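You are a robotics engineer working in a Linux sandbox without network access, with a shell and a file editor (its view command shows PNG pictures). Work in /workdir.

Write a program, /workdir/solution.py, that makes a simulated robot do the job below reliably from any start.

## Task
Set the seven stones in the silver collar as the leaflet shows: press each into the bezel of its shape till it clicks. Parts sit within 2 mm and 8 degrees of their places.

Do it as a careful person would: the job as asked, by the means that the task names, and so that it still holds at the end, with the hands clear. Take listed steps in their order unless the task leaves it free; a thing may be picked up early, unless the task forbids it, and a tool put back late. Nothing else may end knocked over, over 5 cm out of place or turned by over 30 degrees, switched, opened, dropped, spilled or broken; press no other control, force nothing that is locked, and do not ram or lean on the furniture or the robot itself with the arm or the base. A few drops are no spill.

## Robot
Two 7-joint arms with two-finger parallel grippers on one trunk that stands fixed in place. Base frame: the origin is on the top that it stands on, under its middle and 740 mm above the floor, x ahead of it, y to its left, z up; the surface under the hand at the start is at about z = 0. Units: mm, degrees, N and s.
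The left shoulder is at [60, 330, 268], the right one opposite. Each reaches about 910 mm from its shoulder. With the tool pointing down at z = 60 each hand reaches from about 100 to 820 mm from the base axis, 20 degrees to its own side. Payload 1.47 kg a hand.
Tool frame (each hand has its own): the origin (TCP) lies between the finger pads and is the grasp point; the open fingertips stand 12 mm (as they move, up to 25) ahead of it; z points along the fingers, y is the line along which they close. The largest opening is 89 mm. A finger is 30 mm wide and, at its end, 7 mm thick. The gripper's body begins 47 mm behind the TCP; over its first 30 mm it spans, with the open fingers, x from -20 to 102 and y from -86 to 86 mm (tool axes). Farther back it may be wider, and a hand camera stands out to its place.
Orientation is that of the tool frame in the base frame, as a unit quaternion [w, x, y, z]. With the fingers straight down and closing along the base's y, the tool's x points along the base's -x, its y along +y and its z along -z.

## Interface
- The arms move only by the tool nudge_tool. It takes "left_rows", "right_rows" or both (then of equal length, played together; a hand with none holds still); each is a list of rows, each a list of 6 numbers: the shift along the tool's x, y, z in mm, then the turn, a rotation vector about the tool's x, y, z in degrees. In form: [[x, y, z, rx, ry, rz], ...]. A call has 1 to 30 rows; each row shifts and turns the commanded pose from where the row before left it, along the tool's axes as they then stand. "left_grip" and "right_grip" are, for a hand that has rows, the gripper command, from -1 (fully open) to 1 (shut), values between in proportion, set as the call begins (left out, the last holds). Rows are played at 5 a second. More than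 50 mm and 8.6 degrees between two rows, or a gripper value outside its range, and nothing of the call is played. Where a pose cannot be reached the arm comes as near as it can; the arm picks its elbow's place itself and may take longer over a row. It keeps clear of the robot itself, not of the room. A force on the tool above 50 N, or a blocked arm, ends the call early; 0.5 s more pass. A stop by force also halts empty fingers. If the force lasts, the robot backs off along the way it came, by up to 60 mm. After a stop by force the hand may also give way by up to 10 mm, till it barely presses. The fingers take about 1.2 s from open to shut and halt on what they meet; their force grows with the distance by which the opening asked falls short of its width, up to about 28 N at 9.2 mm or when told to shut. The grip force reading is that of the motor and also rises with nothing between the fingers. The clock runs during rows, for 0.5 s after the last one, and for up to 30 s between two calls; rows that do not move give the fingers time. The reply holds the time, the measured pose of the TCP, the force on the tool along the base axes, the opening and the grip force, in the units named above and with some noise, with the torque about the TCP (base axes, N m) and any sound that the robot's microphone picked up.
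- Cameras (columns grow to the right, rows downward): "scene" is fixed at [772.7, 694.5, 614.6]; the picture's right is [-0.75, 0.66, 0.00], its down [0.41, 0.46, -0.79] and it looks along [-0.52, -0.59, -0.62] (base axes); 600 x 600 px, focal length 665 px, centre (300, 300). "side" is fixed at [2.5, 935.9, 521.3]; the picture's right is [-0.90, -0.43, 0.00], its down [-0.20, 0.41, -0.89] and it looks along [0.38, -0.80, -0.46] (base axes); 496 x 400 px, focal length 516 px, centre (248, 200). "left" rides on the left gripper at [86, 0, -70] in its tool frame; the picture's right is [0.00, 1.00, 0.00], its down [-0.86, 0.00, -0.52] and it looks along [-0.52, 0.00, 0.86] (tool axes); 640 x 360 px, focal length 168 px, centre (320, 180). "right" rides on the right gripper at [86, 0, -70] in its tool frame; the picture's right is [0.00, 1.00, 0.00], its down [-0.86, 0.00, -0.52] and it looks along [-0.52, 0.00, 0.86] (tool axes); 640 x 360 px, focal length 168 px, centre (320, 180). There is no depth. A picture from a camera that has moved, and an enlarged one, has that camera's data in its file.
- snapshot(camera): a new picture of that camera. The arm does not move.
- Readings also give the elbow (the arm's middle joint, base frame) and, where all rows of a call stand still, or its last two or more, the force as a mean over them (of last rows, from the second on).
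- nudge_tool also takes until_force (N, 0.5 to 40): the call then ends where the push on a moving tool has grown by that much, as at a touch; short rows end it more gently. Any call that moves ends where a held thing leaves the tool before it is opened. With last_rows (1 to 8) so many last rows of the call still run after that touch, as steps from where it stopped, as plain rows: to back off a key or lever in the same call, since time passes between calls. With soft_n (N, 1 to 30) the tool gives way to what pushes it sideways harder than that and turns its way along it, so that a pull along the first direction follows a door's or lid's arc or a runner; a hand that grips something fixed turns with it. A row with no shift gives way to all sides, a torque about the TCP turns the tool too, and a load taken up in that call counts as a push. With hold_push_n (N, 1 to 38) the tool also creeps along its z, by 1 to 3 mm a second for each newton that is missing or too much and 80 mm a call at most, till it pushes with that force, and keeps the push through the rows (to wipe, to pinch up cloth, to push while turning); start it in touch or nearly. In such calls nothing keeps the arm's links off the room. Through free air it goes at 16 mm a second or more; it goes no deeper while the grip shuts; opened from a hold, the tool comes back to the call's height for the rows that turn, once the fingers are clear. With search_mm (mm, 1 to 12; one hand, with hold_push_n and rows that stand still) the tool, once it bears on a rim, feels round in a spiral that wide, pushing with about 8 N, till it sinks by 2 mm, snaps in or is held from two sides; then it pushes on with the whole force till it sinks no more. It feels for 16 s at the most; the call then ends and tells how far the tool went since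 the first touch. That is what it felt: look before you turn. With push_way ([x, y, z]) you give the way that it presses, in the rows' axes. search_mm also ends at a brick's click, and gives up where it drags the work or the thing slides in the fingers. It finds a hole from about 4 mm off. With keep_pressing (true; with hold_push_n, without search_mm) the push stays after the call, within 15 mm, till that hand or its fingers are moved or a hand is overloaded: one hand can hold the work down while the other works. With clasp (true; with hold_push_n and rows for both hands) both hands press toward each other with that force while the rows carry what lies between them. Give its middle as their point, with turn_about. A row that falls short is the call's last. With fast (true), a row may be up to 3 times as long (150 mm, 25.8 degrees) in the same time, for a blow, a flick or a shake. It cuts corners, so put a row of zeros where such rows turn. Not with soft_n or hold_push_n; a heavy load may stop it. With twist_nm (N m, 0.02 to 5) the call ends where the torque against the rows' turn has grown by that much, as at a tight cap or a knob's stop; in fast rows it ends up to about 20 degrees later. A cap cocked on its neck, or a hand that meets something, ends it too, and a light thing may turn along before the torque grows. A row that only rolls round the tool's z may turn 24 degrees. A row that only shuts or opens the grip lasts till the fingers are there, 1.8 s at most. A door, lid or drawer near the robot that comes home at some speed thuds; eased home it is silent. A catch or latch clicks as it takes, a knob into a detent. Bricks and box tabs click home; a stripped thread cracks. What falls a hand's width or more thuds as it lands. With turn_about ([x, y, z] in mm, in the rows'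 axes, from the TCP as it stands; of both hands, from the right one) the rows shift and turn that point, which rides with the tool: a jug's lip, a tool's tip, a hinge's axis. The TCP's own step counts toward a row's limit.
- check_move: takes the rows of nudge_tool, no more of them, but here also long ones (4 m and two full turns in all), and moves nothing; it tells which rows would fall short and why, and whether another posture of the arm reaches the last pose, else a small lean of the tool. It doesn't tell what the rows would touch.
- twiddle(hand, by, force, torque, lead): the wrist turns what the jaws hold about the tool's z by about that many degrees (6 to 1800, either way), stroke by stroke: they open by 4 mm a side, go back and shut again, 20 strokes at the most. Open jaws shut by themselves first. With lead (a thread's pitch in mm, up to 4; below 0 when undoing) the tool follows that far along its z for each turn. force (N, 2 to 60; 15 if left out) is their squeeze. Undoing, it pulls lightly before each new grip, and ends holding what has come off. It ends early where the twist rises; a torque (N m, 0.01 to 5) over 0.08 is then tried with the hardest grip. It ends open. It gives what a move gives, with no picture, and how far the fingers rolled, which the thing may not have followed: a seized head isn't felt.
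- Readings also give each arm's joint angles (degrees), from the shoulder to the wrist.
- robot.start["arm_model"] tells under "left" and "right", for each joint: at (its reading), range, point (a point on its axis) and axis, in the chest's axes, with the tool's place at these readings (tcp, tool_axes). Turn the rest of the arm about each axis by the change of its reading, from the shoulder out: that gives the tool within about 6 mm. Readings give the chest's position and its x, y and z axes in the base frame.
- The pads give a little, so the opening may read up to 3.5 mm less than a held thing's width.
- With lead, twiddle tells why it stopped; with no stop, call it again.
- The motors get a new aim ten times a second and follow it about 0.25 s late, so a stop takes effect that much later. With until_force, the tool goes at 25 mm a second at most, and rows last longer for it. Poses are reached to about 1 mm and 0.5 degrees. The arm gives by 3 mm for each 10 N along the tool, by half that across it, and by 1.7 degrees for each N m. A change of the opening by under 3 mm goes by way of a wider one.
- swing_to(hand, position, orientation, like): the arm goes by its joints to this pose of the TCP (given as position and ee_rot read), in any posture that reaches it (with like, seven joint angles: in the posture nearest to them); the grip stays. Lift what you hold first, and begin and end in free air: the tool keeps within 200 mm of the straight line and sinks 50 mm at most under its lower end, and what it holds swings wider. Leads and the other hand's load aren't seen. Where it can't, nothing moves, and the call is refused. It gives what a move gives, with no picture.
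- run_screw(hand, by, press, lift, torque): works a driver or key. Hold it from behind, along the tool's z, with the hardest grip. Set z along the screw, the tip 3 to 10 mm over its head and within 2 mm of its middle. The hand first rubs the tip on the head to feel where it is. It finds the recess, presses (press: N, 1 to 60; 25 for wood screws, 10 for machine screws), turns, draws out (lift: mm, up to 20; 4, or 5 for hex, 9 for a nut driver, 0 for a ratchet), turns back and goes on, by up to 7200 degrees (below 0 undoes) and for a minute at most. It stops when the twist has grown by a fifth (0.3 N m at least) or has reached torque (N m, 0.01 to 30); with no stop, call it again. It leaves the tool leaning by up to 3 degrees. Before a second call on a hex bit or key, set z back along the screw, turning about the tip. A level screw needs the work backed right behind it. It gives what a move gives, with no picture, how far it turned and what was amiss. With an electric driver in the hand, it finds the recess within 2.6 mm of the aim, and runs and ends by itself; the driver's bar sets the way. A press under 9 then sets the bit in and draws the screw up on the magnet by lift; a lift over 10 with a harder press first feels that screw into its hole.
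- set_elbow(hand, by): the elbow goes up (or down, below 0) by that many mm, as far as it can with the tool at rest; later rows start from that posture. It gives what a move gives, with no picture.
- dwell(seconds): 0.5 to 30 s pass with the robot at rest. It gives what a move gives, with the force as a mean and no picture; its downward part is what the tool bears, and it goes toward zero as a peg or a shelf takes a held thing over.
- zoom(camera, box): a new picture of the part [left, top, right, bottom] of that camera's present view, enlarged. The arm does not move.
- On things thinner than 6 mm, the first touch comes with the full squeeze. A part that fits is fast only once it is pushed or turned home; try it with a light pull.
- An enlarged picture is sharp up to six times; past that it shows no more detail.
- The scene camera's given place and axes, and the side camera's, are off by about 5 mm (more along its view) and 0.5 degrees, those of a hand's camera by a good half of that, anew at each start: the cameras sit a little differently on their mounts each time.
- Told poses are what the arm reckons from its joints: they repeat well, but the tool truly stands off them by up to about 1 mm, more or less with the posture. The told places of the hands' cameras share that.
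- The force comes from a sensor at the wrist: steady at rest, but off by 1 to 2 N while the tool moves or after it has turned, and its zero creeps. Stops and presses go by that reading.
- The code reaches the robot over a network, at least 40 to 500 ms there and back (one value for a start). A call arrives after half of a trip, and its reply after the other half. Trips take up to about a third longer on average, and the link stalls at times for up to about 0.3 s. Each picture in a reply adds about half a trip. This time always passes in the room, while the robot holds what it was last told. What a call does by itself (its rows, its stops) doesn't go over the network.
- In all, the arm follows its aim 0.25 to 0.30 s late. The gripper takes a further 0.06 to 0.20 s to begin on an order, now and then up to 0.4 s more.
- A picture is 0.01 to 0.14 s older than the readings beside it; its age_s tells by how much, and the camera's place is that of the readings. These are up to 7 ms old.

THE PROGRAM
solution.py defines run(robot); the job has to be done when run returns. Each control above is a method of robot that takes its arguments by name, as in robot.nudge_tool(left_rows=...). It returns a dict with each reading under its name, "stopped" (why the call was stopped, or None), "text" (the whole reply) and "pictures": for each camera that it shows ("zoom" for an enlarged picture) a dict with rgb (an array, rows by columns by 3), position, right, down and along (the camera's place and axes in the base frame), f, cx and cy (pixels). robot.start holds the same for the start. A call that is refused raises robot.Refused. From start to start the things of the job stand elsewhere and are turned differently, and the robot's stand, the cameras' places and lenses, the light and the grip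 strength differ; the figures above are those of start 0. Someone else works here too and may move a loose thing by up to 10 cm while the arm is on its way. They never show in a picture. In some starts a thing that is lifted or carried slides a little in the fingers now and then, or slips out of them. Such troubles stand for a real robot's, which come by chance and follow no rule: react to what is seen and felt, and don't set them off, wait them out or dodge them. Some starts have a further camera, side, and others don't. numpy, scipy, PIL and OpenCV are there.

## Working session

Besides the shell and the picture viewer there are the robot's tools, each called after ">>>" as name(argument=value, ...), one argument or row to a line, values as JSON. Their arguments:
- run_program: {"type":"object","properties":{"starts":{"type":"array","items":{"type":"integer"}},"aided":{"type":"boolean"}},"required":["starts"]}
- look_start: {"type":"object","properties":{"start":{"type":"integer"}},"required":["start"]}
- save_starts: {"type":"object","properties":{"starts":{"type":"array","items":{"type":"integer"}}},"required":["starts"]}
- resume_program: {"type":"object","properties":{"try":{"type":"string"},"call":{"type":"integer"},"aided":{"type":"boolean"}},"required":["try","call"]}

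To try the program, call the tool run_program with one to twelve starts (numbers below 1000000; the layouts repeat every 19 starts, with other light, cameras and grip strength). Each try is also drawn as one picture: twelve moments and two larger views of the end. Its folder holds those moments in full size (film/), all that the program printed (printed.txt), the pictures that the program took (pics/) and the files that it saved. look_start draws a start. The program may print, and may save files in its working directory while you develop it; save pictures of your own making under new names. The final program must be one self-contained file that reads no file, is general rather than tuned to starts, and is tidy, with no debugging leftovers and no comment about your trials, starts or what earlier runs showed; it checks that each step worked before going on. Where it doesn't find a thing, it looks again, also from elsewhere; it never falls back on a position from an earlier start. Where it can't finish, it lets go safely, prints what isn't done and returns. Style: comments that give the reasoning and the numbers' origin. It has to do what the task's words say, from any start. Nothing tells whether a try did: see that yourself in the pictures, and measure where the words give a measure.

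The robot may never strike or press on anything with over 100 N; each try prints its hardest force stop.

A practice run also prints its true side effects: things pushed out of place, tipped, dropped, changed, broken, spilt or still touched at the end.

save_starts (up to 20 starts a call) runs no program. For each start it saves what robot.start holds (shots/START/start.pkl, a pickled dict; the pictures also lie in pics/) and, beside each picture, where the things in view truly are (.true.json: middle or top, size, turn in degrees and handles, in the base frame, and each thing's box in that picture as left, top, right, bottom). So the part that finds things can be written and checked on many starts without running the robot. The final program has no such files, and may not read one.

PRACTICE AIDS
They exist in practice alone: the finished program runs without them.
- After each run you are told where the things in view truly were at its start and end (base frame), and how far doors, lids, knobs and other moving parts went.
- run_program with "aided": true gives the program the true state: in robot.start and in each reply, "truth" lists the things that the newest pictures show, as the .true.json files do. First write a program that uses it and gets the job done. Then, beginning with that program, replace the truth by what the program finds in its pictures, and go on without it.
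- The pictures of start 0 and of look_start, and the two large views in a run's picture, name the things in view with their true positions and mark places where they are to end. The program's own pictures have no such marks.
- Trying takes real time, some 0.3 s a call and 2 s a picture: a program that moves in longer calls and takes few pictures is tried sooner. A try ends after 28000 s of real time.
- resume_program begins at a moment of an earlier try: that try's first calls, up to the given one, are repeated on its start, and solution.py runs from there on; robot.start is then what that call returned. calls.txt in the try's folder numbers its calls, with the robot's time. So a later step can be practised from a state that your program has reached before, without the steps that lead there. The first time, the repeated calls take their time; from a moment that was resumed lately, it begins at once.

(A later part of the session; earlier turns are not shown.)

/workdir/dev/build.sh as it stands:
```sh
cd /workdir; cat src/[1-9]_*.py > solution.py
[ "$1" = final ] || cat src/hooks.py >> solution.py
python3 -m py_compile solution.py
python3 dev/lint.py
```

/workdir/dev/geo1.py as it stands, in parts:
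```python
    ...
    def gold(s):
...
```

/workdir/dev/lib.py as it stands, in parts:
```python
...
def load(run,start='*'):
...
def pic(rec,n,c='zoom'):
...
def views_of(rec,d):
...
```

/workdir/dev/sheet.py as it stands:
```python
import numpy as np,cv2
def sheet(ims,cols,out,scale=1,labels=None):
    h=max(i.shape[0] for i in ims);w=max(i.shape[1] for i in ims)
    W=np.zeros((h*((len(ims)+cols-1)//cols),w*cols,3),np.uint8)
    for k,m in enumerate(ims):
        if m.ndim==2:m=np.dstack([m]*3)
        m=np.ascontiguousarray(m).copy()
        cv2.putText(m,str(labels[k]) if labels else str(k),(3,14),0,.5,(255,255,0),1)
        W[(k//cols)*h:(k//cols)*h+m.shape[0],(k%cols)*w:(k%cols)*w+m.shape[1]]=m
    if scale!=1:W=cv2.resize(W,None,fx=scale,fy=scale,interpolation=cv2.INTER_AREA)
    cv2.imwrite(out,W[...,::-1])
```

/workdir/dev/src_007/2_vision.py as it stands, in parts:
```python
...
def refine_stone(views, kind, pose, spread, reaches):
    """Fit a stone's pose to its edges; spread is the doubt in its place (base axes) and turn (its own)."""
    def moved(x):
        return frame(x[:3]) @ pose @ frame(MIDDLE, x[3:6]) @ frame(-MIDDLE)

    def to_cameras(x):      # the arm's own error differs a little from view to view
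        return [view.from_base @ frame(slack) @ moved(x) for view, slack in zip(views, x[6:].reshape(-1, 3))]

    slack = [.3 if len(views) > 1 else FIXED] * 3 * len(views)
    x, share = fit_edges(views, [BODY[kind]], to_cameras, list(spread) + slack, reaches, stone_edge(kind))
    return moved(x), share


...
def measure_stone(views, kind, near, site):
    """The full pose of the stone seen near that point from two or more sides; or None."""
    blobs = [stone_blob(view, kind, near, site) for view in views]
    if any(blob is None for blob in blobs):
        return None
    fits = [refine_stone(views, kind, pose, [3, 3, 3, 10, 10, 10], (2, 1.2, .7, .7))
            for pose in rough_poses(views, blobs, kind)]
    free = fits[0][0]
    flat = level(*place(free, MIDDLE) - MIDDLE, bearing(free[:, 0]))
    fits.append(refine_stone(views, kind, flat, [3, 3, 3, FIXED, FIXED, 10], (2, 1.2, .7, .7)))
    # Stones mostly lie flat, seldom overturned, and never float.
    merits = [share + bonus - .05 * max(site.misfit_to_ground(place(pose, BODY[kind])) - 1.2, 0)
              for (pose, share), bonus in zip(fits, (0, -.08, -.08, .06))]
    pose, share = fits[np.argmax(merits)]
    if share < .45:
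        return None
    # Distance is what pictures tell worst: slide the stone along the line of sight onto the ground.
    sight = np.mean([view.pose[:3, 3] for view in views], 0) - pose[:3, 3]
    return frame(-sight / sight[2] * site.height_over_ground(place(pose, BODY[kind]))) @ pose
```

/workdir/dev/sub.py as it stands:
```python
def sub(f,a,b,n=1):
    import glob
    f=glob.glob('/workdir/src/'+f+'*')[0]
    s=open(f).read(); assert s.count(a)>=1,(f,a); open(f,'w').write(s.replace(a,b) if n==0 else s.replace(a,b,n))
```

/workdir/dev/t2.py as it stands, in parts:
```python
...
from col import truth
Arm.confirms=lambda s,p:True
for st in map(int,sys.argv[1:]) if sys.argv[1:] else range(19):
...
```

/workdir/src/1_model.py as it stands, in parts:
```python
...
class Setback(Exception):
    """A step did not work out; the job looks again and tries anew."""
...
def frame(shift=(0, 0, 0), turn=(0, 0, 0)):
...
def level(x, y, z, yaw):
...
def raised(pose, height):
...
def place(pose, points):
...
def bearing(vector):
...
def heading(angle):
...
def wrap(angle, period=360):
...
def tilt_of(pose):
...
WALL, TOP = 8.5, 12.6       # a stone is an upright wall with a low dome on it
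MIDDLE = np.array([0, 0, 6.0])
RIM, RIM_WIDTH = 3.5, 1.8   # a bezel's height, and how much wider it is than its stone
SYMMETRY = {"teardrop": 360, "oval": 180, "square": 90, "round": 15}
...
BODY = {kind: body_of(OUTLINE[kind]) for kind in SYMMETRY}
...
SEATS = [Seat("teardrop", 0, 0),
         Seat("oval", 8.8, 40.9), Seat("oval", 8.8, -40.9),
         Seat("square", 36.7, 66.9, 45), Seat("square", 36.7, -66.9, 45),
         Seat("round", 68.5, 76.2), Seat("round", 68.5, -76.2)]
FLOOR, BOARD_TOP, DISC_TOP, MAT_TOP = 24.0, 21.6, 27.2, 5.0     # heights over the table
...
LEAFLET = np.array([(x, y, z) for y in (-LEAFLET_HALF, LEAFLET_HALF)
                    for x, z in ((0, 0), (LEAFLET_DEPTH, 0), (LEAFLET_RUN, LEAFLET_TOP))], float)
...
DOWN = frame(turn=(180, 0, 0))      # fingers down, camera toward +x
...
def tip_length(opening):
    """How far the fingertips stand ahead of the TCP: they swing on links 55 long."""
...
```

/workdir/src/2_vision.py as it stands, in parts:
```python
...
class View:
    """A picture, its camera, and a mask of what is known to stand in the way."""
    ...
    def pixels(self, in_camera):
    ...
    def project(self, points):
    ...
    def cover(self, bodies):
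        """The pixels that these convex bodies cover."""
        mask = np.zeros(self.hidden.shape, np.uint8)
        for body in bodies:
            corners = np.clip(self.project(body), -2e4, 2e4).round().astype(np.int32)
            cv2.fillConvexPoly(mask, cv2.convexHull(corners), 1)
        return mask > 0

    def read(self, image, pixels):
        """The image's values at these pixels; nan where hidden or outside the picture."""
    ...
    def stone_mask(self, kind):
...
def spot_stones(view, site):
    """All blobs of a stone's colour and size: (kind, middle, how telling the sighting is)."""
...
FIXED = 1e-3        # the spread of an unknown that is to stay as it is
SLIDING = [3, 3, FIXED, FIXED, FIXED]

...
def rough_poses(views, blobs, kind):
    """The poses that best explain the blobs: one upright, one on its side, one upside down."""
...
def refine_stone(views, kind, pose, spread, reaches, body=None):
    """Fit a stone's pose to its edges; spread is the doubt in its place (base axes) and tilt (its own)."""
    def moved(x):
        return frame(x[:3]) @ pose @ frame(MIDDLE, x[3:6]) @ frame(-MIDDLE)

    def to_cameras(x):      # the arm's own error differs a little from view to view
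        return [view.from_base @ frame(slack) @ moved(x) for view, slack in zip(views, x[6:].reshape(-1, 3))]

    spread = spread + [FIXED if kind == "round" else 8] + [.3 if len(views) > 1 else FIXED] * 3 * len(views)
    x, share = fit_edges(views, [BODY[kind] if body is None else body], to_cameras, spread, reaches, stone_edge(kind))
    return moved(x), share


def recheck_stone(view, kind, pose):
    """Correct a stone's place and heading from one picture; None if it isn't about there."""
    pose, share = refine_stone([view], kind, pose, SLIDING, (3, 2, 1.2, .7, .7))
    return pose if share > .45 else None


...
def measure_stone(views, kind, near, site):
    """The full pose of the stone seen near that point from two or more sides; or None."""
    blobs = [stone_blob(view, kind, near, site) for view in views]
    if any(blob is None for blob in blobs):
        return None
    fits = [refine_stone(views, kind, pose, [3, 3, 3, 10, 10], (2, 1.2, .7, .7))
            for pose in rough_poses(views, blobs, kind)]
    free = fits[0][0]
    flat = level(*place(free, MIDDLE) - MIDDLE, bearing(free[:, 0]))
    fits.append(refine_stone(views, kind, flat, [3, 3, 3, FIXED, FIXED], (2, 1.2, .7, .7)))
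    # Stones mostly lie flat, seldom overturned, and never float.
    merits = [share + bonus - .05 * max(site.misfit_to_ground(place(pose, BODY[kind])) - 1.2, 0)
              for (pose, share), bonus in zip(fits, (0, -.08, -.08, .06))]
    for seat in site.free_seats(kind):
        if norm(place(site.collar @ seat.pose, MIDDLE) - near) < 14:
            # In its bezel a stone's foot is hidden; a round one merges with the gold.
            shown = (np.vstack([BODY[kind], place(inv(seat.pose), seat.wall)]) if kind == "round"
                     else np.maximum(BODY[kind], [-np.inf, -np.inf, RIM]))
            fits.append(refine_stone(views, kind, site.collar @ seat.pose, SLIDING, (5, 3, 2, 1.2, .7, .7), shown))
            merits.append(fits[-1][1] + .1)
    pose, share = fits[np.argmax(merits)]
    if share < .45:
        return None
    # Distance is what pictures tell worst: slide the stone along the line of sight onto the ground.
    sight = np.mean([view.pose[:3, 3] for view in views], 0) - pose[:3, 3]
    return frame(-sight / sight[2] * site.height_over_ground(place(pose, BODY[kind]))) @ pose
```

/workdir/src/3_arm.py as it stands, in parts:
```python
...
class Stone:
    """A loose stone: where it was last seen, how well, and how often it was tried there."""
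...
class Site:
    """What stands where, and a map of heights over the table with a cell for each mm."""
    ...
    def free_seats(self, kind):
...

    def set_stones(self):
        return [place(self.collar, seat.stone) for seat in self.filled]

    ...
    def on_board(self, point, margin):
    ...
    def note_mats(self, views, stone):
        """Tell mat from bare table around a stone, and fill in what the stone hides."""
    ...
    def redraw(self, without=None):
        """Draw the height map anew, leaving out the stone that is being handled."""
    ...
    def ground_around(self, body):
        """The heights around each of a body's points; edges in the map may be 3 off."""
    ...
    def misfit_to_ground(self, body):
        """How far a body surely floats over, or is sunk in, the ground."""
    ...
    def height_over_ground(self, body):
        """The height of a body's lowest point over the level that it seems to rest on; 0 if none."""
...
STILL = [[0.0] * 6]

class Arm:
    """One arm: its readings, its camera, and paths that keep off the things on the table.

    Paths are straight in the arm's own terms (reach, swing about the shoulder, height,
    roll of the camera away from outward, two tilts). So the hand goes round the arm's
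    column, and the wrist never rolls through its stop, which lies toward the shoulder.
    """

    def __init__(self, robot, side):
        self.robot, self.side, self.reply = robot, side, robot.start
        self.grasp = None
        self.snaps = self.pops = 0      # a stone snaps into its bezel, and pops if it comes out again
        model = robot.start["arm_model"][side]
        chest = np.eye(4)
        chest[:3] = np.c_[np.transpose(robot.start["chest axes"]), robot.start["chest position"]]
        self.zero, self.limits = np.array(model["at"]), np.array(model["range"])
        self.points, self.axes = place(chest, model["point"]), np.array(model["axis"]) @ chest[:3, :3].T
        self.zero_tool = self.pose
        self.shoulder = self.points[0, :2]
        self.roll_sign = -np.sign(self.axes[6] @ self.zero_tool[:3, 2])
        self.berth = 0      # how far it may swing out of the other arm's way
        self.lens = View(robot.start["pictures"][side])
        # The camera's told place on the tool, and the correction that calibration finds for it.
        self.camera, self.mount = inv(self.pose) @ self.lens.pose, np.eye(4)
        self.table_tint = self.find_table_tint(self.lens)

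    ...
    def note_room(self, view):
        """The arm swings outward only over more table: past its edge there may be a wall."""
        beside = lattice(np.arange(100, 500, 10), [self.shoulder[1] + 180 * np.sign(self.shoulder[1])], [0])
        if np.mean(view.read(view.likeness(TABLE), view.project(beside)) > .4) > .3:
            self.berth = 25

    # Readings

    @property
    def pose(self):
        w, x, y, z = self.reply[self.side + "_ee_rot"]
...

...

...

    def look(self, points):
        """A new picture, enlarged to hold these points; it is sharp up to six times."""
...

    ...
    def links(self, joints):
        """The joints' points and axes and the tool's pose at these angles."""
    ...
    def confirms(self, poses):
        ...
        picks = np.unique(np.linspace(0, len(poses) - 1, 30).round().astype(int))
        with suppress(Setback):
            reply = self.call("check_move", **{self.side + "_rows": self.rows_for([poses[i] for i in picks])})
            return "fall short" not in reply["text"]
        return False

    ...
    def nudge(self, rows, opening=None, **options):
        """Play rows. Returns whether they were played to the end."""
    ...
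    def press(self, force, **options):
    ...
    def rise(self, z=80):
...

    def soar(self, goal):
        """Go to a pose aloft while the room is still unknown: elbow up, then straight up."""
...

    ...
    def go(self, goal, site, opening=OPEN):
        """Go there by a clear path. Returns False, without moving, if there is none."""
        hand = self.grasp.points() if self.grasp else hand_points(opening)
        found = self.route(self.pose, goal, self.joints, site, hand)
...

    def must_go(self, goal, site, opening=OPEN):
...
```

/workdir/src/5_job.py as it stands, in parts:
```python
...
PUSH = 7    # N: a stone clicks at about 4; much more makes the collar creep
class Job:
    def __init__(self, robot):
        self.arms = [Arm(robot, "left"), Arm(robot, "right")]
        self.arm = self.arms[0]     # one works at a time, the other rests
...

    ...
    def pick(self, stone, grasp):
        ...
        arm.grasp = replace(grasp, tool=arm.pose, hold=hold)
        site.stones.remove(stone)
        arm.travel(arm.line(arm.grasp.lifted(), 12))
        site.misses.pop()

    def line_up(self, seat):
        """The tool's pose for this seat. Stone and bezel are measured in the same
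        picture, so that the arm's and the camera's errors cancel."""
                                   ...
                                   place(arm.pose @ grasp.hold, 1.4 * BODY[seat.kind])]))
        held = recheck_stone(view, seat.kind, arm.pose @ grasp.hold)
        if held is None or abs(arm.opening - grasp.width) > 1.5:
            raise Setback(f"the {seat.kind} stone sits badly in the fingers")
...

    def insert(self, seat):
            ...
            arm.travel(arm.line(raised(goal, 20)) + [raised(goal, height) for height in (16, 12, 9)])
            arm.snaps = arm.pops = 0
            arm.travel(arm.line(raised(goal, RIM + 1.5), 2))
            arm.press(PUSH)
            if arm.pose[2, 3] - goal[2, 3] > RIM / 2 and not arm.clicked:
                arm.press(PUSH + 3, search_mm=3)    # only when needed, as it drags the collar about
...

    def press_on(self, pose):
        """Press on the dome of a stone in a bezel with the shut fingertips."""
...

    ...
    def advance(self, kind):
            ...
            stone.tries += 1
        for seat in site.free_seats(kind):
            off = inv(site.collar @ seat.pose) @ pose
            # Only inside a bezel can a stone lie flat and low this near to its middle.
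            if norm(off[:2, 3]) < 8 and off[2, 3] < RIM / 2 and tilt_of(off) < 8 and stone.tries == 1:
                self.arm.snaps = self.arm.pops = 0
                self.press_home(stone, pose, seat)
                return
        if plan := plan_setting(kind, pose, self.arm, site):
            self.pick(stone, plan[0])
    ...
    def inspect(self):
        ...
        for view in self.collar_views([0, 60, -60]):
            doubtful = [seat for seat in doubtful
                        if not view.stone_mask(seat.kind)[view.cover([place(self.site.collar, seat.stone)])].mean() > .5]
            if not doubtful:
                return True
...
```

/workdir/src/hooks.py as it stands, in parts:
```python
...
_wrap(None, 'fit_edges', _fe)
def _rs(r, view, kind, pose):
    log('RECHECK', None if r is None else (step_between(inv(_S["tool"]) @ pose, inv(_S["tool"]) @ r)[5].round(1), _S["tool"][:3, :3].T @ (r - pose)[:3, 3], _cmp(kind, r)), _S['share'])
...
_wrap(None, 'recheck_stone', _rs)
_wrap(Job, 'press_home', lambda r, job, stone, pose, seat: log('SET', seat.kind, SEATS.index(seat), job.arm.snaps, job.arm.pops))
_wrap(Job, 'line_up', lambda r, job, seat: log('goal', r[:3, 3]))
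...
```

View /workdir/dev/a.png

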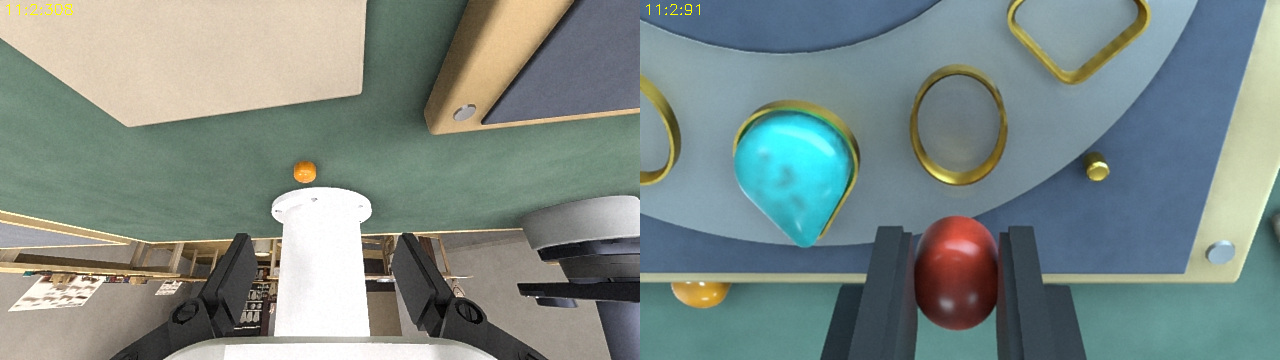

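```bash
cd /workdir/dev && cat > t.py <<'E'
from lib import *
rec,data=load(11,2);d=[d for d in data if d['views'][-1][0]==325][0]
v=View(pic(rec,308),*d['views'][0][1]);m=v.cover([place(d['leaflet'],LEAFLET)]);print(m.mean(),m[172,305])
site=Site(d['collar'],d['leaflet'],[np.array([60,330]),np.array([60,-330])]);site.filled=[SEATS[i] for i in d['filled']]
print(spot_stones(v,site))
E
python3 t.py; cat > e.py <<'E'
from sub import sub
sub('2','''            corners = np.clip(self.project(body), -2e4, 2e4).round().astype(np.int32)
            cv2.fillConvexPoly(mask, cv2.convexHull(corners), 1)
''','''            points = place(self.from_base, body)
            front, back = points[points[:, 2] > 10], points[points[:, 2] <= 10, None]
            if len(front):      # cut off what lies behind the lens
                cut = back + (front - back) * ((10 - back) / (front - back + 1e-9))[..., 2:]
                corners = self.pixels(np.vstack([front, *cut])).round().astype(np.int32)
                cv2.fillConvexPoly(mask, cv2.convexHull(corners), 1)
''')
# in-hand yaw
sub('2','''spread is the doubt in its place (base axes) and tilt (its own).''','''spread is the doubt in its place (base axes) and turn (its own).''')
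sub('2','''    spread = spread + [FIXED if kind == "round" else 8] + [.3 if len(views) > 1 else FIXED] * 3 * len(views)
''','''    slack = [.3 if len(views) > 1 else FIXED] * 3 * len(views)
    spread = [*spread[:5], FIXED if kind == "round" else spread[5], *slack]
''')
sub('2','SLIDING = [3, 3, FIXED, FIXED, FIXED]','SLIDING = [3, 3, FIXED, FIXED, FIXED, 6]')
sub('2','[3, 3, 3, 10, 10]','[3, 3, 3, 10, 10, 10]')
sub('2','[3, 3, 3, FIXED, FIXED]','[3, 3, 3, FIXED, FIXED, 10]')
sub('2','''def recheck_stone(view, kind, pose):''','''def recheck_stone(view, kind, pose, may_turn=True):''')
sub('2','''refine_stone([view], kind, pose, SLIDING, (3''','''refine_stone([view], kind, pose, SLIDING if may_turn else SLIDING[:5] + [FIXED], (3''')
sub('5','''        held = recheck_stone(view, seat.kind, arm.pose @ grasp.hold)
''','''        # The pads set the heading of all but the teardrop, which they hold by its round belly.
        held = recheck_stone(view, seat.kind, arm.pose @ grasp.hold, may_turn=seat.kind == "teardrop")
''')
sub('hooks','def _rs(r, view, kind, pose):','def _rs(r, view, kind, pose, **k):')
# link
s=open('../src/3_arm.py').read()
a=s.index('    @property\n    def clicked');b=s.index('    def look(')
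s=s[:a]+s[b:]
s=s.replace('''class Arm:''','''class Link:
    """The robot's controls, and a count of what its microphone has heard.

    A stone snaps into its bezel, and pops if it comes loose again.
    """

    def __init__(self, robot):
        self.robot = robot
        self.snaps = self.pops = 0

    def call(self, control, **arguments):
        try:
            reply = getattr(self.robot, control)(**arguments)
        except self.robot.Refused as refusal:
            raise Setback(f"the robot refused: {refusal}") from refusal
        heard = str(reply.get("heard", ""))
        self.snaps += heard.count("snap") + heard.count("click")
        self.pops += heard.count("pop")
        return reply

    @property
    def clicked(self):
        return self.snaps > self.pops

    def count_anew(self):
        self.snaps = self.pops = 0


class Arm:''')
s=s.replace('''    def __init__(self, robot, side):
        self.robot, self.side, self.reply = robot, side, robot.start
''','''    def __init__(self, link, side):
        start = link.robot.start
        self.call, self.side, self.reply = link.call, side, start
''').replace('''        self.snaps = self.pops = 0      # a stone snaps into its bezel, and pops if it comes out again
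''','').replace('robot.start[','start[')
s=s.replace('''        with suppress(Setback):
            self.reply = self.call("set_elbow", hand=self.side, by=100)
''','''        self.raise_elbow()
''')
s=s.replace('''    def soar(''','''    def raise_elbow(self):
        """As the hand rolls, the arm lets its elbow sag to one side, where there may be a wall."""
        points = self.links(self.joints)[0]
        across = heading(bearing(points[4, :2] - self.shoulder) + 90)
        if abs((points[3, :2] - self.shoulder) @ across) > 45:
            with suppress(Setback):
                self.reply = self.call("set_elbow", hand=self.side, by=150)

    def soar(''')
s=s.replace('''Returns False, without moving, if there is none."""
''','''Returns False, with the hand unmoved, if there is none."""
        self.raise_elbow()
''')
open('../src/3_arm.py','w').write(s)
s=open('../src/5_job.py').read()
s=s.replace('''        self.arms = [Arm(robot, "left"), Arm(robot, "right")]''','''        self.link = Link(robot)
        self.arms = [Arm(self.link, "left"), Arm(self.link, "right")]''')
s=s.replace('            arm.snaps = arm.pops = 0\n','').replace('                self.arm.snaps = self.arm.pops = 0\n','').replace('arm.clicked','self.link.clicked')
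a=s.index('    def press_on(');b=s.index('        site.stones.remove(stone)\n        site.filled')
s=s[:a]+'''    def press_on(self, pose, force):
        """Press on the dome of a stone in a bezel with the shut fingertips."""
        arm = self.arm
        home = level(*pose[:2, 3], FLOOR + TOP + tip_length(0), bearing(arm.pose[:, 0])) @ DOWN
        arm.nudge(STILL, 0)
        arm.must_go(raised(home, 8), self.site, 0)
        arm.press(force)
        arm.rise()

    def press_home(self, stone, pose, seat):
        """Press till the stone has clicked and has stayed so with the hand lifted off."""
        link, site = self.link, self.site
        for force in (PUSH, 1.5 * PUSH, 2.5 * PUSH):
            self.press_on(pose, force)
            if link.clicked:
                break
        for other in site.filled:
            if link.pops and not link.clicked:      # it may have been another stone that popped
                self.press_on(site.collar @ other.pose, PUSH)
        clicked = link.clicked
        link.count_anew()
        if not clicked:
            raise Setback(f"the {seat.kind} stone has not clicked")
'''+s[b:]
a=s.index('        for seat in site.free_seats(kind):\n            off');b=s.index('        if plan := plan_setting')
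s=s[:a]+'''        seat = site.seat_under(kind, pose)
        if seat and stone.tries == 1:
            self.press_home(stone, pose, seat)
        el'''+s[b+8:]
s=s.replace('''        site.misses.pop()
''','''        site.misses.pop()
        if site.seat_under(stone.kind, pose):   # it may have popped as it came out
            self.link.count_anew()
''')
s=s.replace('''            doubtful = [seat for seat in doubtful
                        if not view.stone_mask(seat.kind)[view.cover([place(self.site.collar, seat.stone)])].mean() > .5]
''','''            for seat in list(doubtful):
                if view.stone_mask(seat.kind)[view.cover([place(self.site.collar, seat.stone)])].mean() > .5:
                    doubtful.remove(seat)
''')
open('../src/5_job.py','w').write(s)
sub('3','''    def set_stones(self):''','''    def seat_under(self, kind, pose):
        """The free seat in which a stone lies, if any: nowhere else so near can it lie flat and low."""
        for seat in self.free_seats(kind):
            off = inv(self.collar @ seat.pose) @ pose
            if norm(off[:2, 3]) < 8 and off[2, 3] < RIM / 2 and tilt_of(off) < 8:
                return seat
        return None

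    def set_stones(self):''')
sub('hooks',', job.arm.snaps, job.arm.pops','')
E
python3 e.py; sed -i "s/Arm(R,/Arm(Link(R),/g" t2.py; sed -i 's/^Arm.confirms=lambda s,p:True/Arm.confirms=lambda s,p:True;Arm.raise_elbow=lambda s:None/' t2.py; python3 t.py; cd ..; bash dev/build.sh
```

```text
1.0 True
[]
0.0 False
[('round', array([164.48, 327.56,   9.  ]), np.float64(17.855614886595404))]
```

>>> run_program(
  starts=[17,14,10],
  aided=true,
)

```text
start 17: the program ran to its end; ended at 438 s after 325 calls; force stops 0; side effects: none; picture: runs/012_start17/film.png
truly, at the start (base frame, mm): teardrop stone middle [190.0, 146.0, 6.0], turned -20.0 degrees; oval stone middle [729.0, -83.0, 6.0], turned 177.0 degrees; oval stone middle [346.0, 204.0, 6.0], turned -16.0 degrees; square stone middle [467.0, 131.0, 6.0], turned -64.0 degrees; square stone middle [227.0, -122.0, 9.0], turned 57.0 degrees; round stone middle [727.0, 168.0, 6.0], turned 173.0 degrees; round stone middle [800.0, -13.0, 11.0], turned -88.0 degrees; leaflet middle [614.0, -243.0, 133.0], turned -175.0 degrees; silver collar middle [520.0, -13.0, 25.0], turned 180.0 degrees; beige stone mat middle [291.0, -44.0, 3.0], turned -170.0 degrees
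truly, at the end (base frame, mm): teardrop stone middle [522.0, 54.0, 31.0], turned 179.0 degrees; oval stone middle [563.0, 40.0, 31.0], turned 179.0 degrees; oval stone middle [481.0, 41.0, 31.0], turned 0.0 degrees; square stone middle [455.0, 13.0, 31.0], turned -91.0 degrees; square stone middle [589.0, 12.0, 31.0], turned 89.0 degrees; round stone middle [598.0, -20.0, 31.0], turned 139.0 degrees; round stone middle [445.0, -19.0, 31.0], turned -65.0 degrees; leaflet middle [614.0, -243.0, 133.0], turned -175.0 degrees
All seven stones are set.

start 14: the program ran to its end; ended at 560 s after 410 calls; force stops 0; side effects: none; picture: runs/012_start14/film.png
truly, at the start (base frame, mm): teardrop stone middle [290.0, -275.0, 11.0], turned 88.0 degrees; oval stone middle [200.0, 190.0, 11.0], turned -163.0 degrees; oval stone middle [230.0, -366.0, 10.0], turned 179.0 degrees; square stone middle [125.0, 188.0, 10.0], turned 175.0 degrees; square stone middle [277.0, -376.0, 11.0], turned -103.0 degrees; round stone middle [316.0, 210.0, 6.0], turned 131.0 degrees; round stone middle [124.0, 106.0, 11.0], turned 132.0 degrees; leaflet middle [580.0, -68.0, 133.0], turned -92.0 degrees; silver collar middle [313.0, -80.0, 25.0], turned -90.0 degrees; beige stone mat middle [156.0, 116.0, 3.0], turned -76.0 degrees
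truly, at the end (base frame, mm): teardrop stone middle [247.0, -80.0, 31.0], turned -90.0 degrees; oval stone middle [261.0, -39.0, 31.0], turned 90.0 degrees; oval stone middle [260.0, -121.0, 31.0], turned 90.0 degrees; square stone middle [289.0, -13.0, 31.0], turned 179.0 degrees; square stone middle [288.0, -147.0, 31.0], turned 0.0 degrees; round stone middle [321.0, -4.0, 31.0], turned 157.0 degrees; round stone middle [320.0, -157.0, 31.0], turned 152.0 degrees; beige stone mat middle [319.0, -357.0, 3.0], turned -117.0 degrees
Trying again: the teardrop stone is no longer in the fingers.
Trying again: the teardrop stone is not where it was expected.
Trying again: the oval stone is no longer in the fingers.
Trying again: the oval stone is not where it was expected.
All seven stones are set.

start 10: the program ran to its end; ended at 491 s after 383 calls; force stops 0; side effects: none; picture: runs/012_start10/film.png
truly, at the start (base frame, mm): teardrop stone middle [425.0, -260.0, 6.0], turned 144.0 degrees; oval stone middle [164.0, 344.0, 11.0], turned 98.0 degrees; oval stone middle [427.0, -89.0, 6.0], turned 37.0 degrees; square stone middle [240.0, 235.0, 11.0], turned -83.0 degrees; square stone middle [257.0, -217.0, 11.0], turned -102.0 degrees; round stone middle [371.0, 369.0, 6.0], turned -92.0 degrees; round stone middle [454.0, 223.0, 6.0], turned 175.0 degrees; silver collar middle [363.0, 70.0, 25.0], turned -90.0 degrees; leaflet middle [621.0, 100.0, 133.0], turned -89.0 degrees; beige stone mat middle [296.0, -149.0, 3.0], turned -80.0 degrees; beige stone mat middle [246.0, 296.0, 3.0], turned -77.0 degrees
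truly, at the end (base frame, mm): teardrop stone middle [296.0, 72.0, 31.0], turned -90.0 degrees; oval stone middle [311.0, 113.0, 31.0], turned 89.0 degrees; oval stone middle [310.0, 31.0, 31.0], turned 90.0 degrees; square stone middle [339.0, 139.0, 31.0], turned -91.0 degrees; square stone middle [337.0, 5.0, 31.0], turned -91.0 degrees; round stone middle [369.0, -5.0, 31.0], turned -148.0 degrees; round stone middle [371.0, 147.0, 31.0], turned -112.0 degrees; beige stone mat middle [246.0, 296.0, 3.0], turned -77.0 degrees
Trying again: the left hand finds no grip on the square stone.
Trying again: the left hand finds no grip on the square stone.
Trying again: the right hand finds no grip on the square stone.
Trying again: the left hand finds no grip on the square stone.
Trying again: the left hand finds no grip on the square stone.
Trying again: the right hand finds no grip on the square stone.
Trying again: the round stone is not where it was expected.
All seven stones are set.
```

```bash
cd /workdir; cat > dev/st <<'E'
#!/bin/bash
W=170 /workdir/dev/lg $1 $2 | grep -v '\] gold\|calib\|\] goal\|leaflet err' | sed "s/RECHECK ((\([^)]*\)), (\[[^]]*\]),/RE \1/; s/ cpu [0-9.]*//; s/hold \[[^]]*\]//; s/tooltilt/tt/; s/truetilt/T/; s/'//g; s/, (\[.*//; s/check: //; s/ would fall short//; s/; no clear.*//" | cut -c1-125
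E
chmod +x dev/st; dev/st 12 10 | grep -v '\] RE ' | sed -n '10,45p'; for s in 17 14 10; do dev/pr 12 $s | grep 'srch\|POP\|BACK'; grep -c set_e runs/012_start$s/log.txt; grep -c swing runs/012_start$s/log.txt;  grep -o ' q \[[^]]*\]' runs/012_start$s/log.txt | awk -F, '{a=$3<0?-$3:$3; if(a>m)m=a} END{print "max q3",m}'; done
```

```text
[138 189s] STONE oval [426.95 -89.1 6.3 ] yaw 125.2 tilt 0.0 | err [-0.05 -0.1 0.3 ] dyaw -1.8 T 0
[139 189s] PLAN set right ( w 19.9 open 29.9 tt 0, 2, roll, -87)
[160 218s] SET oval 2
[170 230s] STONE square [237.66 237.62 6.3 ] yaw 52.2 tilt 0.0 | err [-2.34 2.62 -4.7 ] dyaw 0.2 T 0
[170 230s] PLAN set left None
[170 230s] PLAN lay left None
[177 236s] STONE square [238.82 238.34 6.3 ] yaw 51.4 tilt 0.0 | err [-1.18 3.34 -4.7 ] dyaw -0.6 T 0
[177 236s] PLAN set left None
[177 236s] PLAN lay left None
[186 250s] STONE square [ 257.26 -218.11 11.3 ] yaw 32.8 tilt 0.0 | err [ 0.26 -1.11 0.3 ] dyaw -0.2 T 0
[186 250s] PLAN set right None
[187 250s] PLAN lay right ( w 21.0 open 31.0 tt 5
[207 274s] STONE square [389.57 69.79 33.5 ] yaw 45.4 tilt 0.0 | err [ 0.57 -0.21 0.5 ] dyaw -0.6 T 0
[208 274s] PLAN set right ( w 21.0 open 31.0 tt 0, 4, roll, -5)
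[229 300s] SET square 4
[236 306s] STONE square [239.08 232.27 6.3 ] yaw 52.1 tilt 0.0 | err [-0.92 -2.73 -4.7 ] dyaw 0.1 T 0
[236 306s] PLAN set right None
[236 306s] PLAN lay right None
[246 321s] STONE square [238.1 238.39 6.3 ] yaw 52.1 tilt 0.0 | err [-1.9 3.39 -4.7 ] dyaw 0.1 T 0
[246 321s] PLAN set left None
[246 321s] PLAN lay left None
[253 328s] STONE square [238.83 238.1 6.3 ] yaw 51.4 tilt 0.0 | err [-1.17 3.1 -4.7 ] dyaw -0.6 T 0
[253 328s] PLAN set left None
[253 328s] PLAN lay left None
[263 345s] STONE square [238.88 232.32 6.3 ] yaw 51.9 tilt 0.0 | err [-1.12 -2.68 -4.7 ] dyaw -0.1 T 0
[263 345s] PLAN set right None
[263 345s] PLAN lay right None
[273 361s] STONE square [239.98 235.24 11.3 ] yaw 51.8 tilt 0.0 | err [-0.02 0.24 0.3 ] dyaw -0.2 T 0
[273 361s] PLAN set left None
[274 361s] PLAN lay left ( w 21.0 open 31.0 tt 10
[294 384s] STONE square [389.58 69.87 33.5 ] yaw 45.1 tilt 0.0 | err [-0.42 -1.13 0.5 ] dyaw 0.1 T 0
[295 384s] PLAN set left ( w 21.0 open 31.0 tt 0, 3, roll, -7)
[317 415s] SET square 3
[324 420s] STONE round [454.37 222.37 6.3 ] yaw 1.3 tilt 0.0 | err [ 0.37 -0.63 0.3 ] dyaw 0.0 T 0
[325 420s] PLAN set left ( w 18.0 open 28.0 tt 0, 5, roll, -58)
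[346 449s] SET round 5
12
0
max q3  42
SETBACK in line_up the teardrop stone is no longer in the fingers
315: push[1.1,-1.1,3.9] srch[-2.2,-1.0,0.0] SNAP tip61.5 SET square 3
9
0
max q3  55
306: push[-0.1,-0.5,3.8] srch[0.6,3.0,0.0] SNAP tip61.7 SET square 3
14
0
max q3  62
```

```bash
cd /workdir/dev && grep '^\[\(170\|177\|236\|273\) .*edges' ../runs/012_start10/log.txt | sed 's/  */ /g'; python3 rc.py 12 10 170 177 236 273
```

```text
[170 230s] edges [ 1.03 -1.38 2.62 -16. 17.68 5.52] 0.62
[170 230s] edges [ 2.25 -1.45 4.16 -2.93 -1.58 -1.05] 0.5
[170 230s] edges [ 2.03 -1.46 3.22 -0.08 0.84 0.28] 0.68
[170 230s] edges [-0.29 -0.97 0.5 -0. 0. 0.48] 0.67
[177 236s] edges [-0.22 -2.68 3.31 -1.38 2.7 1.43] 0.75
[177 236s] edges [ 0.17 -1.84 3.91 -15.71 15.59 3.58] 0.52
[177 236s] edges [-0.03 -2.51 3.44 -2.03 1.31 -1.16] 0.71
[177 236s] edges [-0.61 -0.3 -0.4 -0. 0. 0.36] 0.91
[236 306s] edges [ 2.12 2.59 2.66 -3.39 8.16 2.34] 0.55
[236 306s] edges [ 1.87 0.32 2.35 13.44 1.54 1.67] 0.51
[236 306s] edges [ 1.76 1.75 2.22 1.6 12.52 -0.85] 0.59
[236 306s] edges [ 0.13 0.08 0.39 -0. 0. -0.7 ] 0.53
[273 361s] edges [ 1.04 -1.88 3.1 -16.72 17.37 5.07] 0.66
[273 361s] edges [ 1.97 -1.57 4.03 -2.55 -2.18 -0.96] 0.52
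[273 361s] edges [ 1.47 -1.1 2.52 0.57 -0.62 0.97] 0.68
[273 361s] edges [-0.59 -1.2 0.29 -0. 0. 0.26] 0.98
```

View /workdir/dev/a.png

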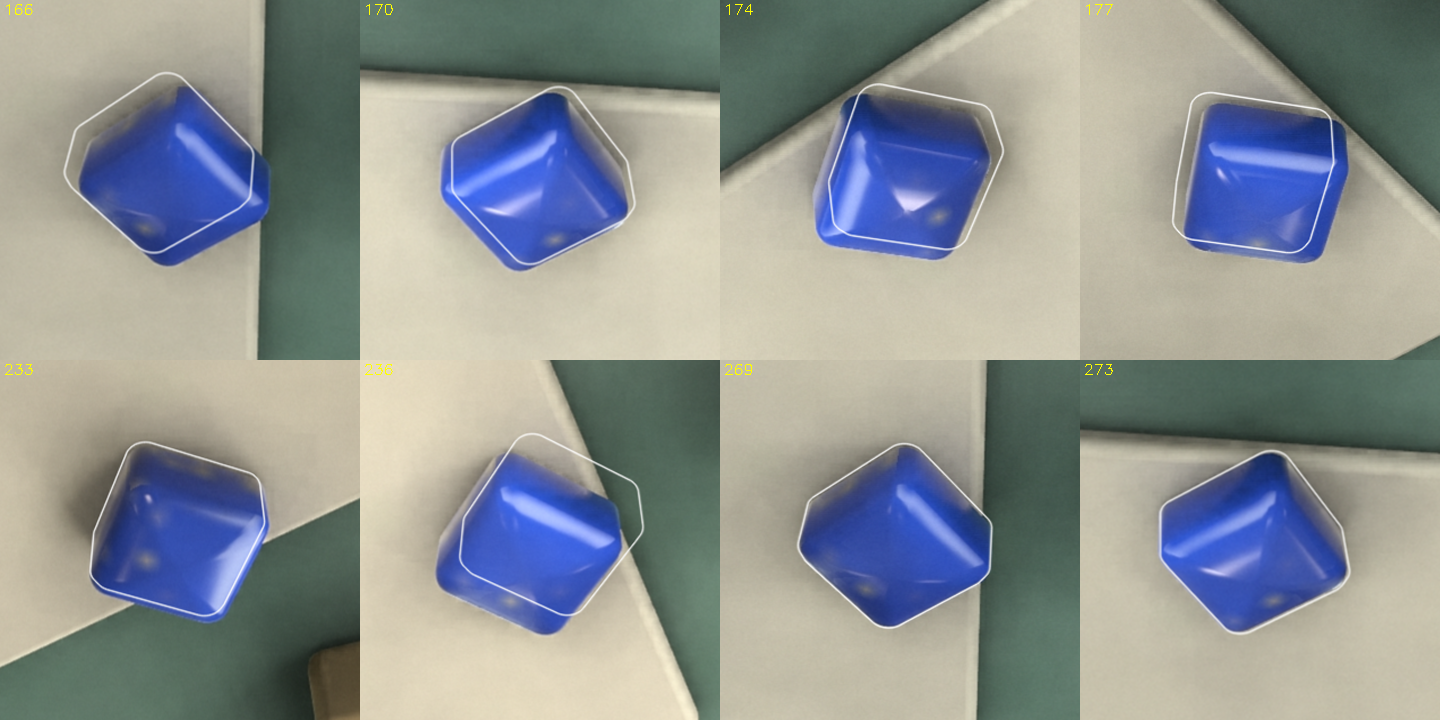

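```bash
cd /workdir/dev && cat > t3.py <<'E'
from lib import *
import os,lib
# offline re-run of measure_stone on all recorded views with truth (cached)
def cases():
    f='/workdir/dev/cases.pkl';C=pickle.load(open(f,'rb')) if os.path.exists(f) else {}
    for d in sorted(glob.glob('/workdir/runs/*/rec.pkl')):
        k=d.split('/')[-2];r,s=k.split('_start')
        if k in C or int(r)<7: continue
        rec,data=load(r,s);C[k]=[]
        for d in data:
            if 'near' in d and d['truth']:
                C[k].append((d,{n:rec[n] for n,_,_ in d['views']}))
    pickle.dump(C,open(f,'wb'));return C
def prep(d,rec):
    site=Site(d['collar'],d['leaflet'],[np.array([60,330]),np.array([60,-330])]);site.filled=[SEATS[i] for i in d['filled']]
    V=views_of(rec,d);site.note_mats(V,Stone(d['kind'],d['near']));site.redraw();return site,V
if __name__=='__main__':
  E=[]
  for k,L in cases().items():
    for d,rec in L:
        site,V=prep(d,rec);kind=d['kind'];t=d['truth']
        r=measure_stone(V,kind,d['near'],site)
        if r is None: print(k,V[-1].n,kind,'NONE',t['centre'],t['tilt']);continue
        e=place(r,[-5 if kind=='teardrop' else 0,0,6.3])-t['centre']-[0,0,.3];dt=tilt_of(r)-t['tilt']
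        dy=0 if kind=='round' or t['tilt']>40 else wrap(bearing(r[:,0])-t['yaw']-(45 if kind=='square' else 90),SYMMETRY[kind])
        E.append([norm(e[:2]),abs(e[2]),abs(dt),abs(dy)])
        if np.any(np.array(E[-1])>[2.2,1.3,5,4]): print(k,V[-1].n,kind,e,'tilt',round(tilt_of(r)),t['tilt'],'dyaw',round(dy),t['centre'][2])
  print(len(E),np.mean(E,0))
E
time python3 t3.py; cat > e.py <<'E'
from sub import sub
sub('2','/ .4, shifts.ravel()]','/ .4, 3 * shifts.ravel()]')
sub('2','slack = [.3 if','slack = [.08 if')
E
python3 e.py; python3 t3.py
```

```text
007_start2 277 square NONE [265.0, -96.0, 10.0] 19
007_start2 628 round [-2.3   0.56  0.  ] tilt 0 0 dyaw 0 6.0
007_start6 390 round NONE [346.0, -28.0, 34.0] 21
007_start6 397 round [-0.18 -0.78 -0.8 ] tilt 0 21 dyaw 0 34.0
012_start10 170 square [-2.34  2.62 -5.  ] tilt 0 0 dyaw 0 11.0
012_start10 177 square [-1.18  3.34 -5.  ] tilt 0 0 dyaw -1 11.0
012_start10 236 square [-0.92 -2.73 -5.  ] tilt 0 0 dyaw 0 11.0
012_start10 246 square [-1.9   3.39 -5.  ] tilt 0 0 dyaw 0 11.0
012_start10 253 square [-1.17  3.1  -5.  ] tilt 0 0 dyaw -1 11.0
012_start10 263 square [-1.12 -2.68 -5.  ] tilt 0 0 dyaw 0 11.0
012_start14 120 oval [ 0.54  0.12 -0.16] tilt 24 25 dyaw -5 10.0
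144 [0.82 0.32 0.33 0.49]
007_start2 73 teardrop [-0.42  0.03  1.41] tilt 7 0 dyaw -2 30.0
007_start2 263 square [0.83 0.53 1.17] tilt 25 19 dyaw 2 10.0
007_start2 277 square [-1.14  0.07  1.  ] tilt 0 19 dyaw 6 10.0
007_start2 628 round [-2.27  0.55  0.  ] tilt 0 0 dyaw 0 6.0
007_start6 237 square [1.   0.02 1.47] tilt 7 0 dyaw -1 6.0
007_start6 390 round NONE [346.0, -28.0, 34.0] 21
011_start2 181 square [0.79 0.23 1.  ] tilt 24 19 dyaw 2 10.0
012_start10 170 square [-2.    3.01 -5.  ] tilt 0 0 dyaw 0 11.0
012_start10 246 square [-1.83  3.45 -5.  ] tilt 0 0 dyaw 0 11.0
012_start14 120 oval [ 0.59  0.09 -0.09] tilt 25 25 dyaw -4 10.0
012_start17 267 round [-0.59 -0.22 -3.44] tilt 174 0 dyaw 0 33.0
145 [0.78 0.26 1.75 0.55]
real	0m39.150s
user	0m38.572s
sys	0m0.735s
```

```bash
cd /workdir/dev && cat > e.py <<'E'
s=open('../src/2_vision.py').read()
a=s.index('    fits = [refine_stone(views, kind, pose, [3, 3, 3, 10, 10, 10]')
s=s[:a]+'''    sight = np.mean([view.pose[:3, 3] for view in views], 0) - near
    fits = []

    def lowered(pose, height):      # along the line of sight: distance is what pictures tell worst
        return frame(-height * sight / sight[2]) @ pose

    def consider(pose, spread, bonus, body=None):
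        pose, share = refine_stone(views, kind, pose, spread, (3, 2, 1.2, .7, .7), body)
        misfit = site.misfit_to_ground(place(pose, BODY[kind]))
        fits.append((share + bonus - .08 * max(misfit - 1, 0), share, pose))
        return pose

    # The bonuses: stones mostly lie flat, tilt only across an edge, and are seldom overturned.
    upright, on_side, overturned = rough_poses(views, blobs, kind)
    grounds = np.unique(site.ground_around(place(upright, BODY[kind])))
    upright = consider(upright, FREE, 0 if len(grounds) > 1 else -.2)
    for ground in grounds:
        flat = level(*place(upright, MIDDLE) - MIDDLE, bearing(upright[:, 0]))
        if abs(flat[2, 3] - ground) < 8:
            consider(lowered(flat, flat[2, 3] - ground), SLIDING, .05)
    for pose in (on_side, overturned):
        consider(pose, FREE, -.1)
    for seat in site.free_seats(kind):
        if norm(place(site.collar @ seat.pose, MIDDLE) - near) < 14:
            # In its bezel a stone's foot is hidden; a round one merges with the gold.
            shown = (np.vstack([BODY[kind], place(inv(seat.pose), seat.wall)]) if kind == "round"
                     else np.maximum(BODY[kind], [-np.inf, -np.inf, RIM]))
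            consider(site.collar @ seat.pose, SLIDING, .1, shown)
    _, share, pose = max(fits, key=lambda fit: fit[0])
    #DBG
    return lowered(pose, site.height_over_ground(place(pose, BODY[kind]))) if share > .45 else None


'''
s=s.replace('SLIDING = [3, 3, FIXED, FIXED, FIXED, 6]','FREE, SLIDING = [3, 3, 3, 10, 10, 10], [3, 3, FIXED, FIXED, FIXED, 6]')
s=s.replace('    #DBG\n','    global FITS; FITS = fits #DBG\n')
open('../src/2_vision.py','w').write(s)
s=open('t3.py').read()
s=s.replace("t['centre'],t['tilt']);continue","t['centre'],t['tilt'],F());continue").replace("t['centre'][2])\n","t['centre'][2],F())\n").replace("if __name__","F=lambda:' '.join(f'{m:.2f}/{s:.2f}/t{tilt_of(p):.0f}z{place(p,MIDDLE)[2]:.0f}' for m,s,p in getattr(lib,'FITS',[]))\nif __name__")
open('t3.py','w').write(s)
E
python3 e.py; python3 t3.py
```

```text
007_start0 197 square [ 0.73  0.11 -4.  ] tilt 178 0 dyaw 0 33.0 0.78/0.98/t4z33 0.86/0.81/t0z33 0.39/0.59/t40z33 0.87/0.97/t178z30
007_start2 73 teardrop [-0.39  0.06  1.46] tilt 7 0 dyaw -1 30.0 0.78/0.78/t7z31 0.68/0.63/t0z30 0.43/0.38/t0z33 -0.59/0.35/t39z26 0.53/0.80/t173z28 0.71/0.61/t0z30
007_start6 151 oval [ 0.56 -0.42  1.5 ] tilt 9 0 dyaw 1 30.0 0.80/0.80/t9z30 0.78/0.73/t0z30 0.52/0.47/t0z33 0.36/0.70/t41z31 0.51/0.77/t173z28 0.79/0.69/t0z30
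007_start6 194 oval [0.9  0.2  0.17] tilt 7 0 dyaw 1 31.0 0.87/0.87/t7z30 0.86/0.81/t0z30 0.48/0.43/t0z33 0.28/0.66/t43z31 0.49/0.79/t175z27 0.68/0.58/t0z30
007_start6 390 round NONE [346.0, -28.0, 34.0] 21 0.44/0.53/t6z37 0.60/0.55/t0z30 0.42/0.38/t0z33 0.34/0.44/t120z35 0.26/0.55/t169z27 1.02/0.92/t0z30
012_start10 253 square [ 0.56 -0.25  1.21] tilt 6 0 dyaw 0 11.0 0.67/0.67/t6z11 0.14/0.41/t0z6 0.65/0.60/t0z11 0.28/0.48/t16z11 0.39/0.69/t175z8
012_start14 120 oval [ 0.6   0.1  -0.09] tilt 25 25 dyaw -4 10.0 0.96/0.96/t25z10 0.05/0.32/t0z6 0.40/0.35/t0z11 -0.19/0.38/t40z10 0.46/0.79/t157z8
145 [0.68 0.18 1.66 0.55]
```

```bash
cd /workdir/dev && cat > e.py <<'E'
from sub import sub
sub('2','SLIDING, .1, shown','SLIDING, .2, shown')
sub('2','SLIDING, .05)','SLIDING, .08)')
sub('2','consider(pose, FREE, -.1)','consider(pose, FREE, -.12)')
sub('3','''        hollow = RIM if self.on_board(body.mean(0), 0) else 0      # the map has the bezels solid
        return max(floating, sunk - hollow, 0)''','''        seats = place(self.collar, [seat.pose[:3, 3] for seat in SEATS])
        in_bezel = norm(seats - body.mean(0), axis=1).min() < 16    # the map has the bezels solid
        return max(floating, sunk - RIM * in_bezel, 0)''')
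E
python3 e.py; sed -i 's/>\[2.2,1.3,5,4\]):/>[2.2,1.3,5,4]) or sys.argv[1:] and t["tilt"]>5:/' t3.py; python3 t3.py v | cut -c1-190
```

```text
007_start0 144 oval [ 1.23  0.55 -0.18] tilt 20 19 dyaw -3 10.0 0.99/0.99/t20z9 0.22/0.46/t0z6 0.49/0.41/t0z11 -0.10/0.38/t71z10 0.52/0.93/t161z7
007_start0 174 square [0.66 0.06 0.54] tilt 17 15 dyaw 2 9.0 0.95/0.95/t17z9 0.14/0.38/t0z6 0.49/0.41/t0z11 -0.27/0.47/t113z8 0.47/0.88/t164z6
007_start2 86 oval [ 0.03 -0.62  0.34] tilt 21 21 dyaw 2 10.0 0.98/0.98/t21z10 0.18/0.42/t0z6 0.59/0.51/t0z11 0.39/0.74/t54z9 0.68/0.94/t160z7
007_start2 100 oval [ 0.21 -0.72  0.59] tilt 22 21 dyaw 1 10.0 0.99/0.99/t22z10 0.07/0.31/t0z6 0.60/0.52/t0z11 0.46/0.69/t48z10 0.68/0.91/t162z7
007_start2 263 square [0.52 0.36 0.87] tilt 23 19 dyaw 2 10.0 0.78/0.80/t23z10 0.04/0.28/t0z6 0.55/0.47/t0z11 0.17/0.67/t51z8 -0.37/0.50/t142z5
007_start2 277 square [-1.01 -1.11 -0.73] tilt 18 19 dyaw -4 10.0 0.62/0.62/t18z9 0.24/0.48/t0z6 0.51/0.43/t0z11 -0.26/0.52/t55z5 -0.29/0.56/t158z3
007_start2 286 square [ 0.48 -0.02  0.68] tilt 22 19 dyaw 4 10.0 0.95/0.95/t22z10 0.31/0.55/t0z6 0.51/0.43/t0z11 0.25/0.65/t34z8 0.57/0.94/t158z7
007_start6 390 round NONE [346.0, -28.0, 34.0] 21 0.44/0.53/t6z37 0.63/0.55/t0z30 0.46/0.38/t0z33 0.32/0.44/t120z35 0.24/0.55/t169z27 1.12/0.92/t0z30
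007_start6 397 round [-0.33 -0.97 -0.8 ] tilt 0 21 dyaw 0 34.0 0.66/0.95/t22z34 -0.54/0.30/t0z30 0.68/0.60/t0z33 0.64/0.56/t0z34 0.52/0.65/t37z34 0.61/0.87/t158z32
011_start1 337 round [ 1.21 -0.99  0.58] tilt 29 27 dyaw 0 9.0 0.90/0.90/t29z9 0.12/0.36/t0z6 0.60/0.52/t0z11 0.24/0.65/t87z9 0.59/0.85/t151z6
011_start2 79 oval [ 0.25 -0.69  0.37] tilt 21 21 dyaw 2 10.0 0.98/0.98/t21z10 0.17/0.41/t0z6 0.57/0.49/t0z11 0.39/0.73/t52z9 0.64/0.91/t160z7
011_start2 181 square [0.46 0.03 0.55] tilt 22 19 dyaw 2 10.0 0.91/0.91/t22z9 0.14/0.38/t0z6 0.60/0.52/t0z11 0.12/0.67/t52z8 0.56/0.93/t161z6
012_start14 120 oval [ 0.6   0.1  -0.09] tilt 25 25 dyaw -4 10.0 0.96/0.96/t25z10 0.08/0.32/t0z6 0.43/0.35/t0z11 -0.21/0.38/t40z10 0.44/0.79/t157z8
012_start14 282 square [ 0.9  -0.41 -0.35] tilt 18 16 dyaw -1 10.0 0.93/0.93/t18z9 0.19/0.43/t0z6 0.52/0.44/t0z11 -0.04/0.44/t66z9 0.48/0.88/t164z7
012_start17 196 square [-0.43 -0.24  0.65] tilt 23 21 dyaw -2 9.0 0.88/0.88/t23z9 0.36/0.60/t0z6 0.49/0.41/t0z11 -0.39/0.45/t58z9 0.53/0.83/t158z7
145 [0.69 0.11 0.32 0.55]
```

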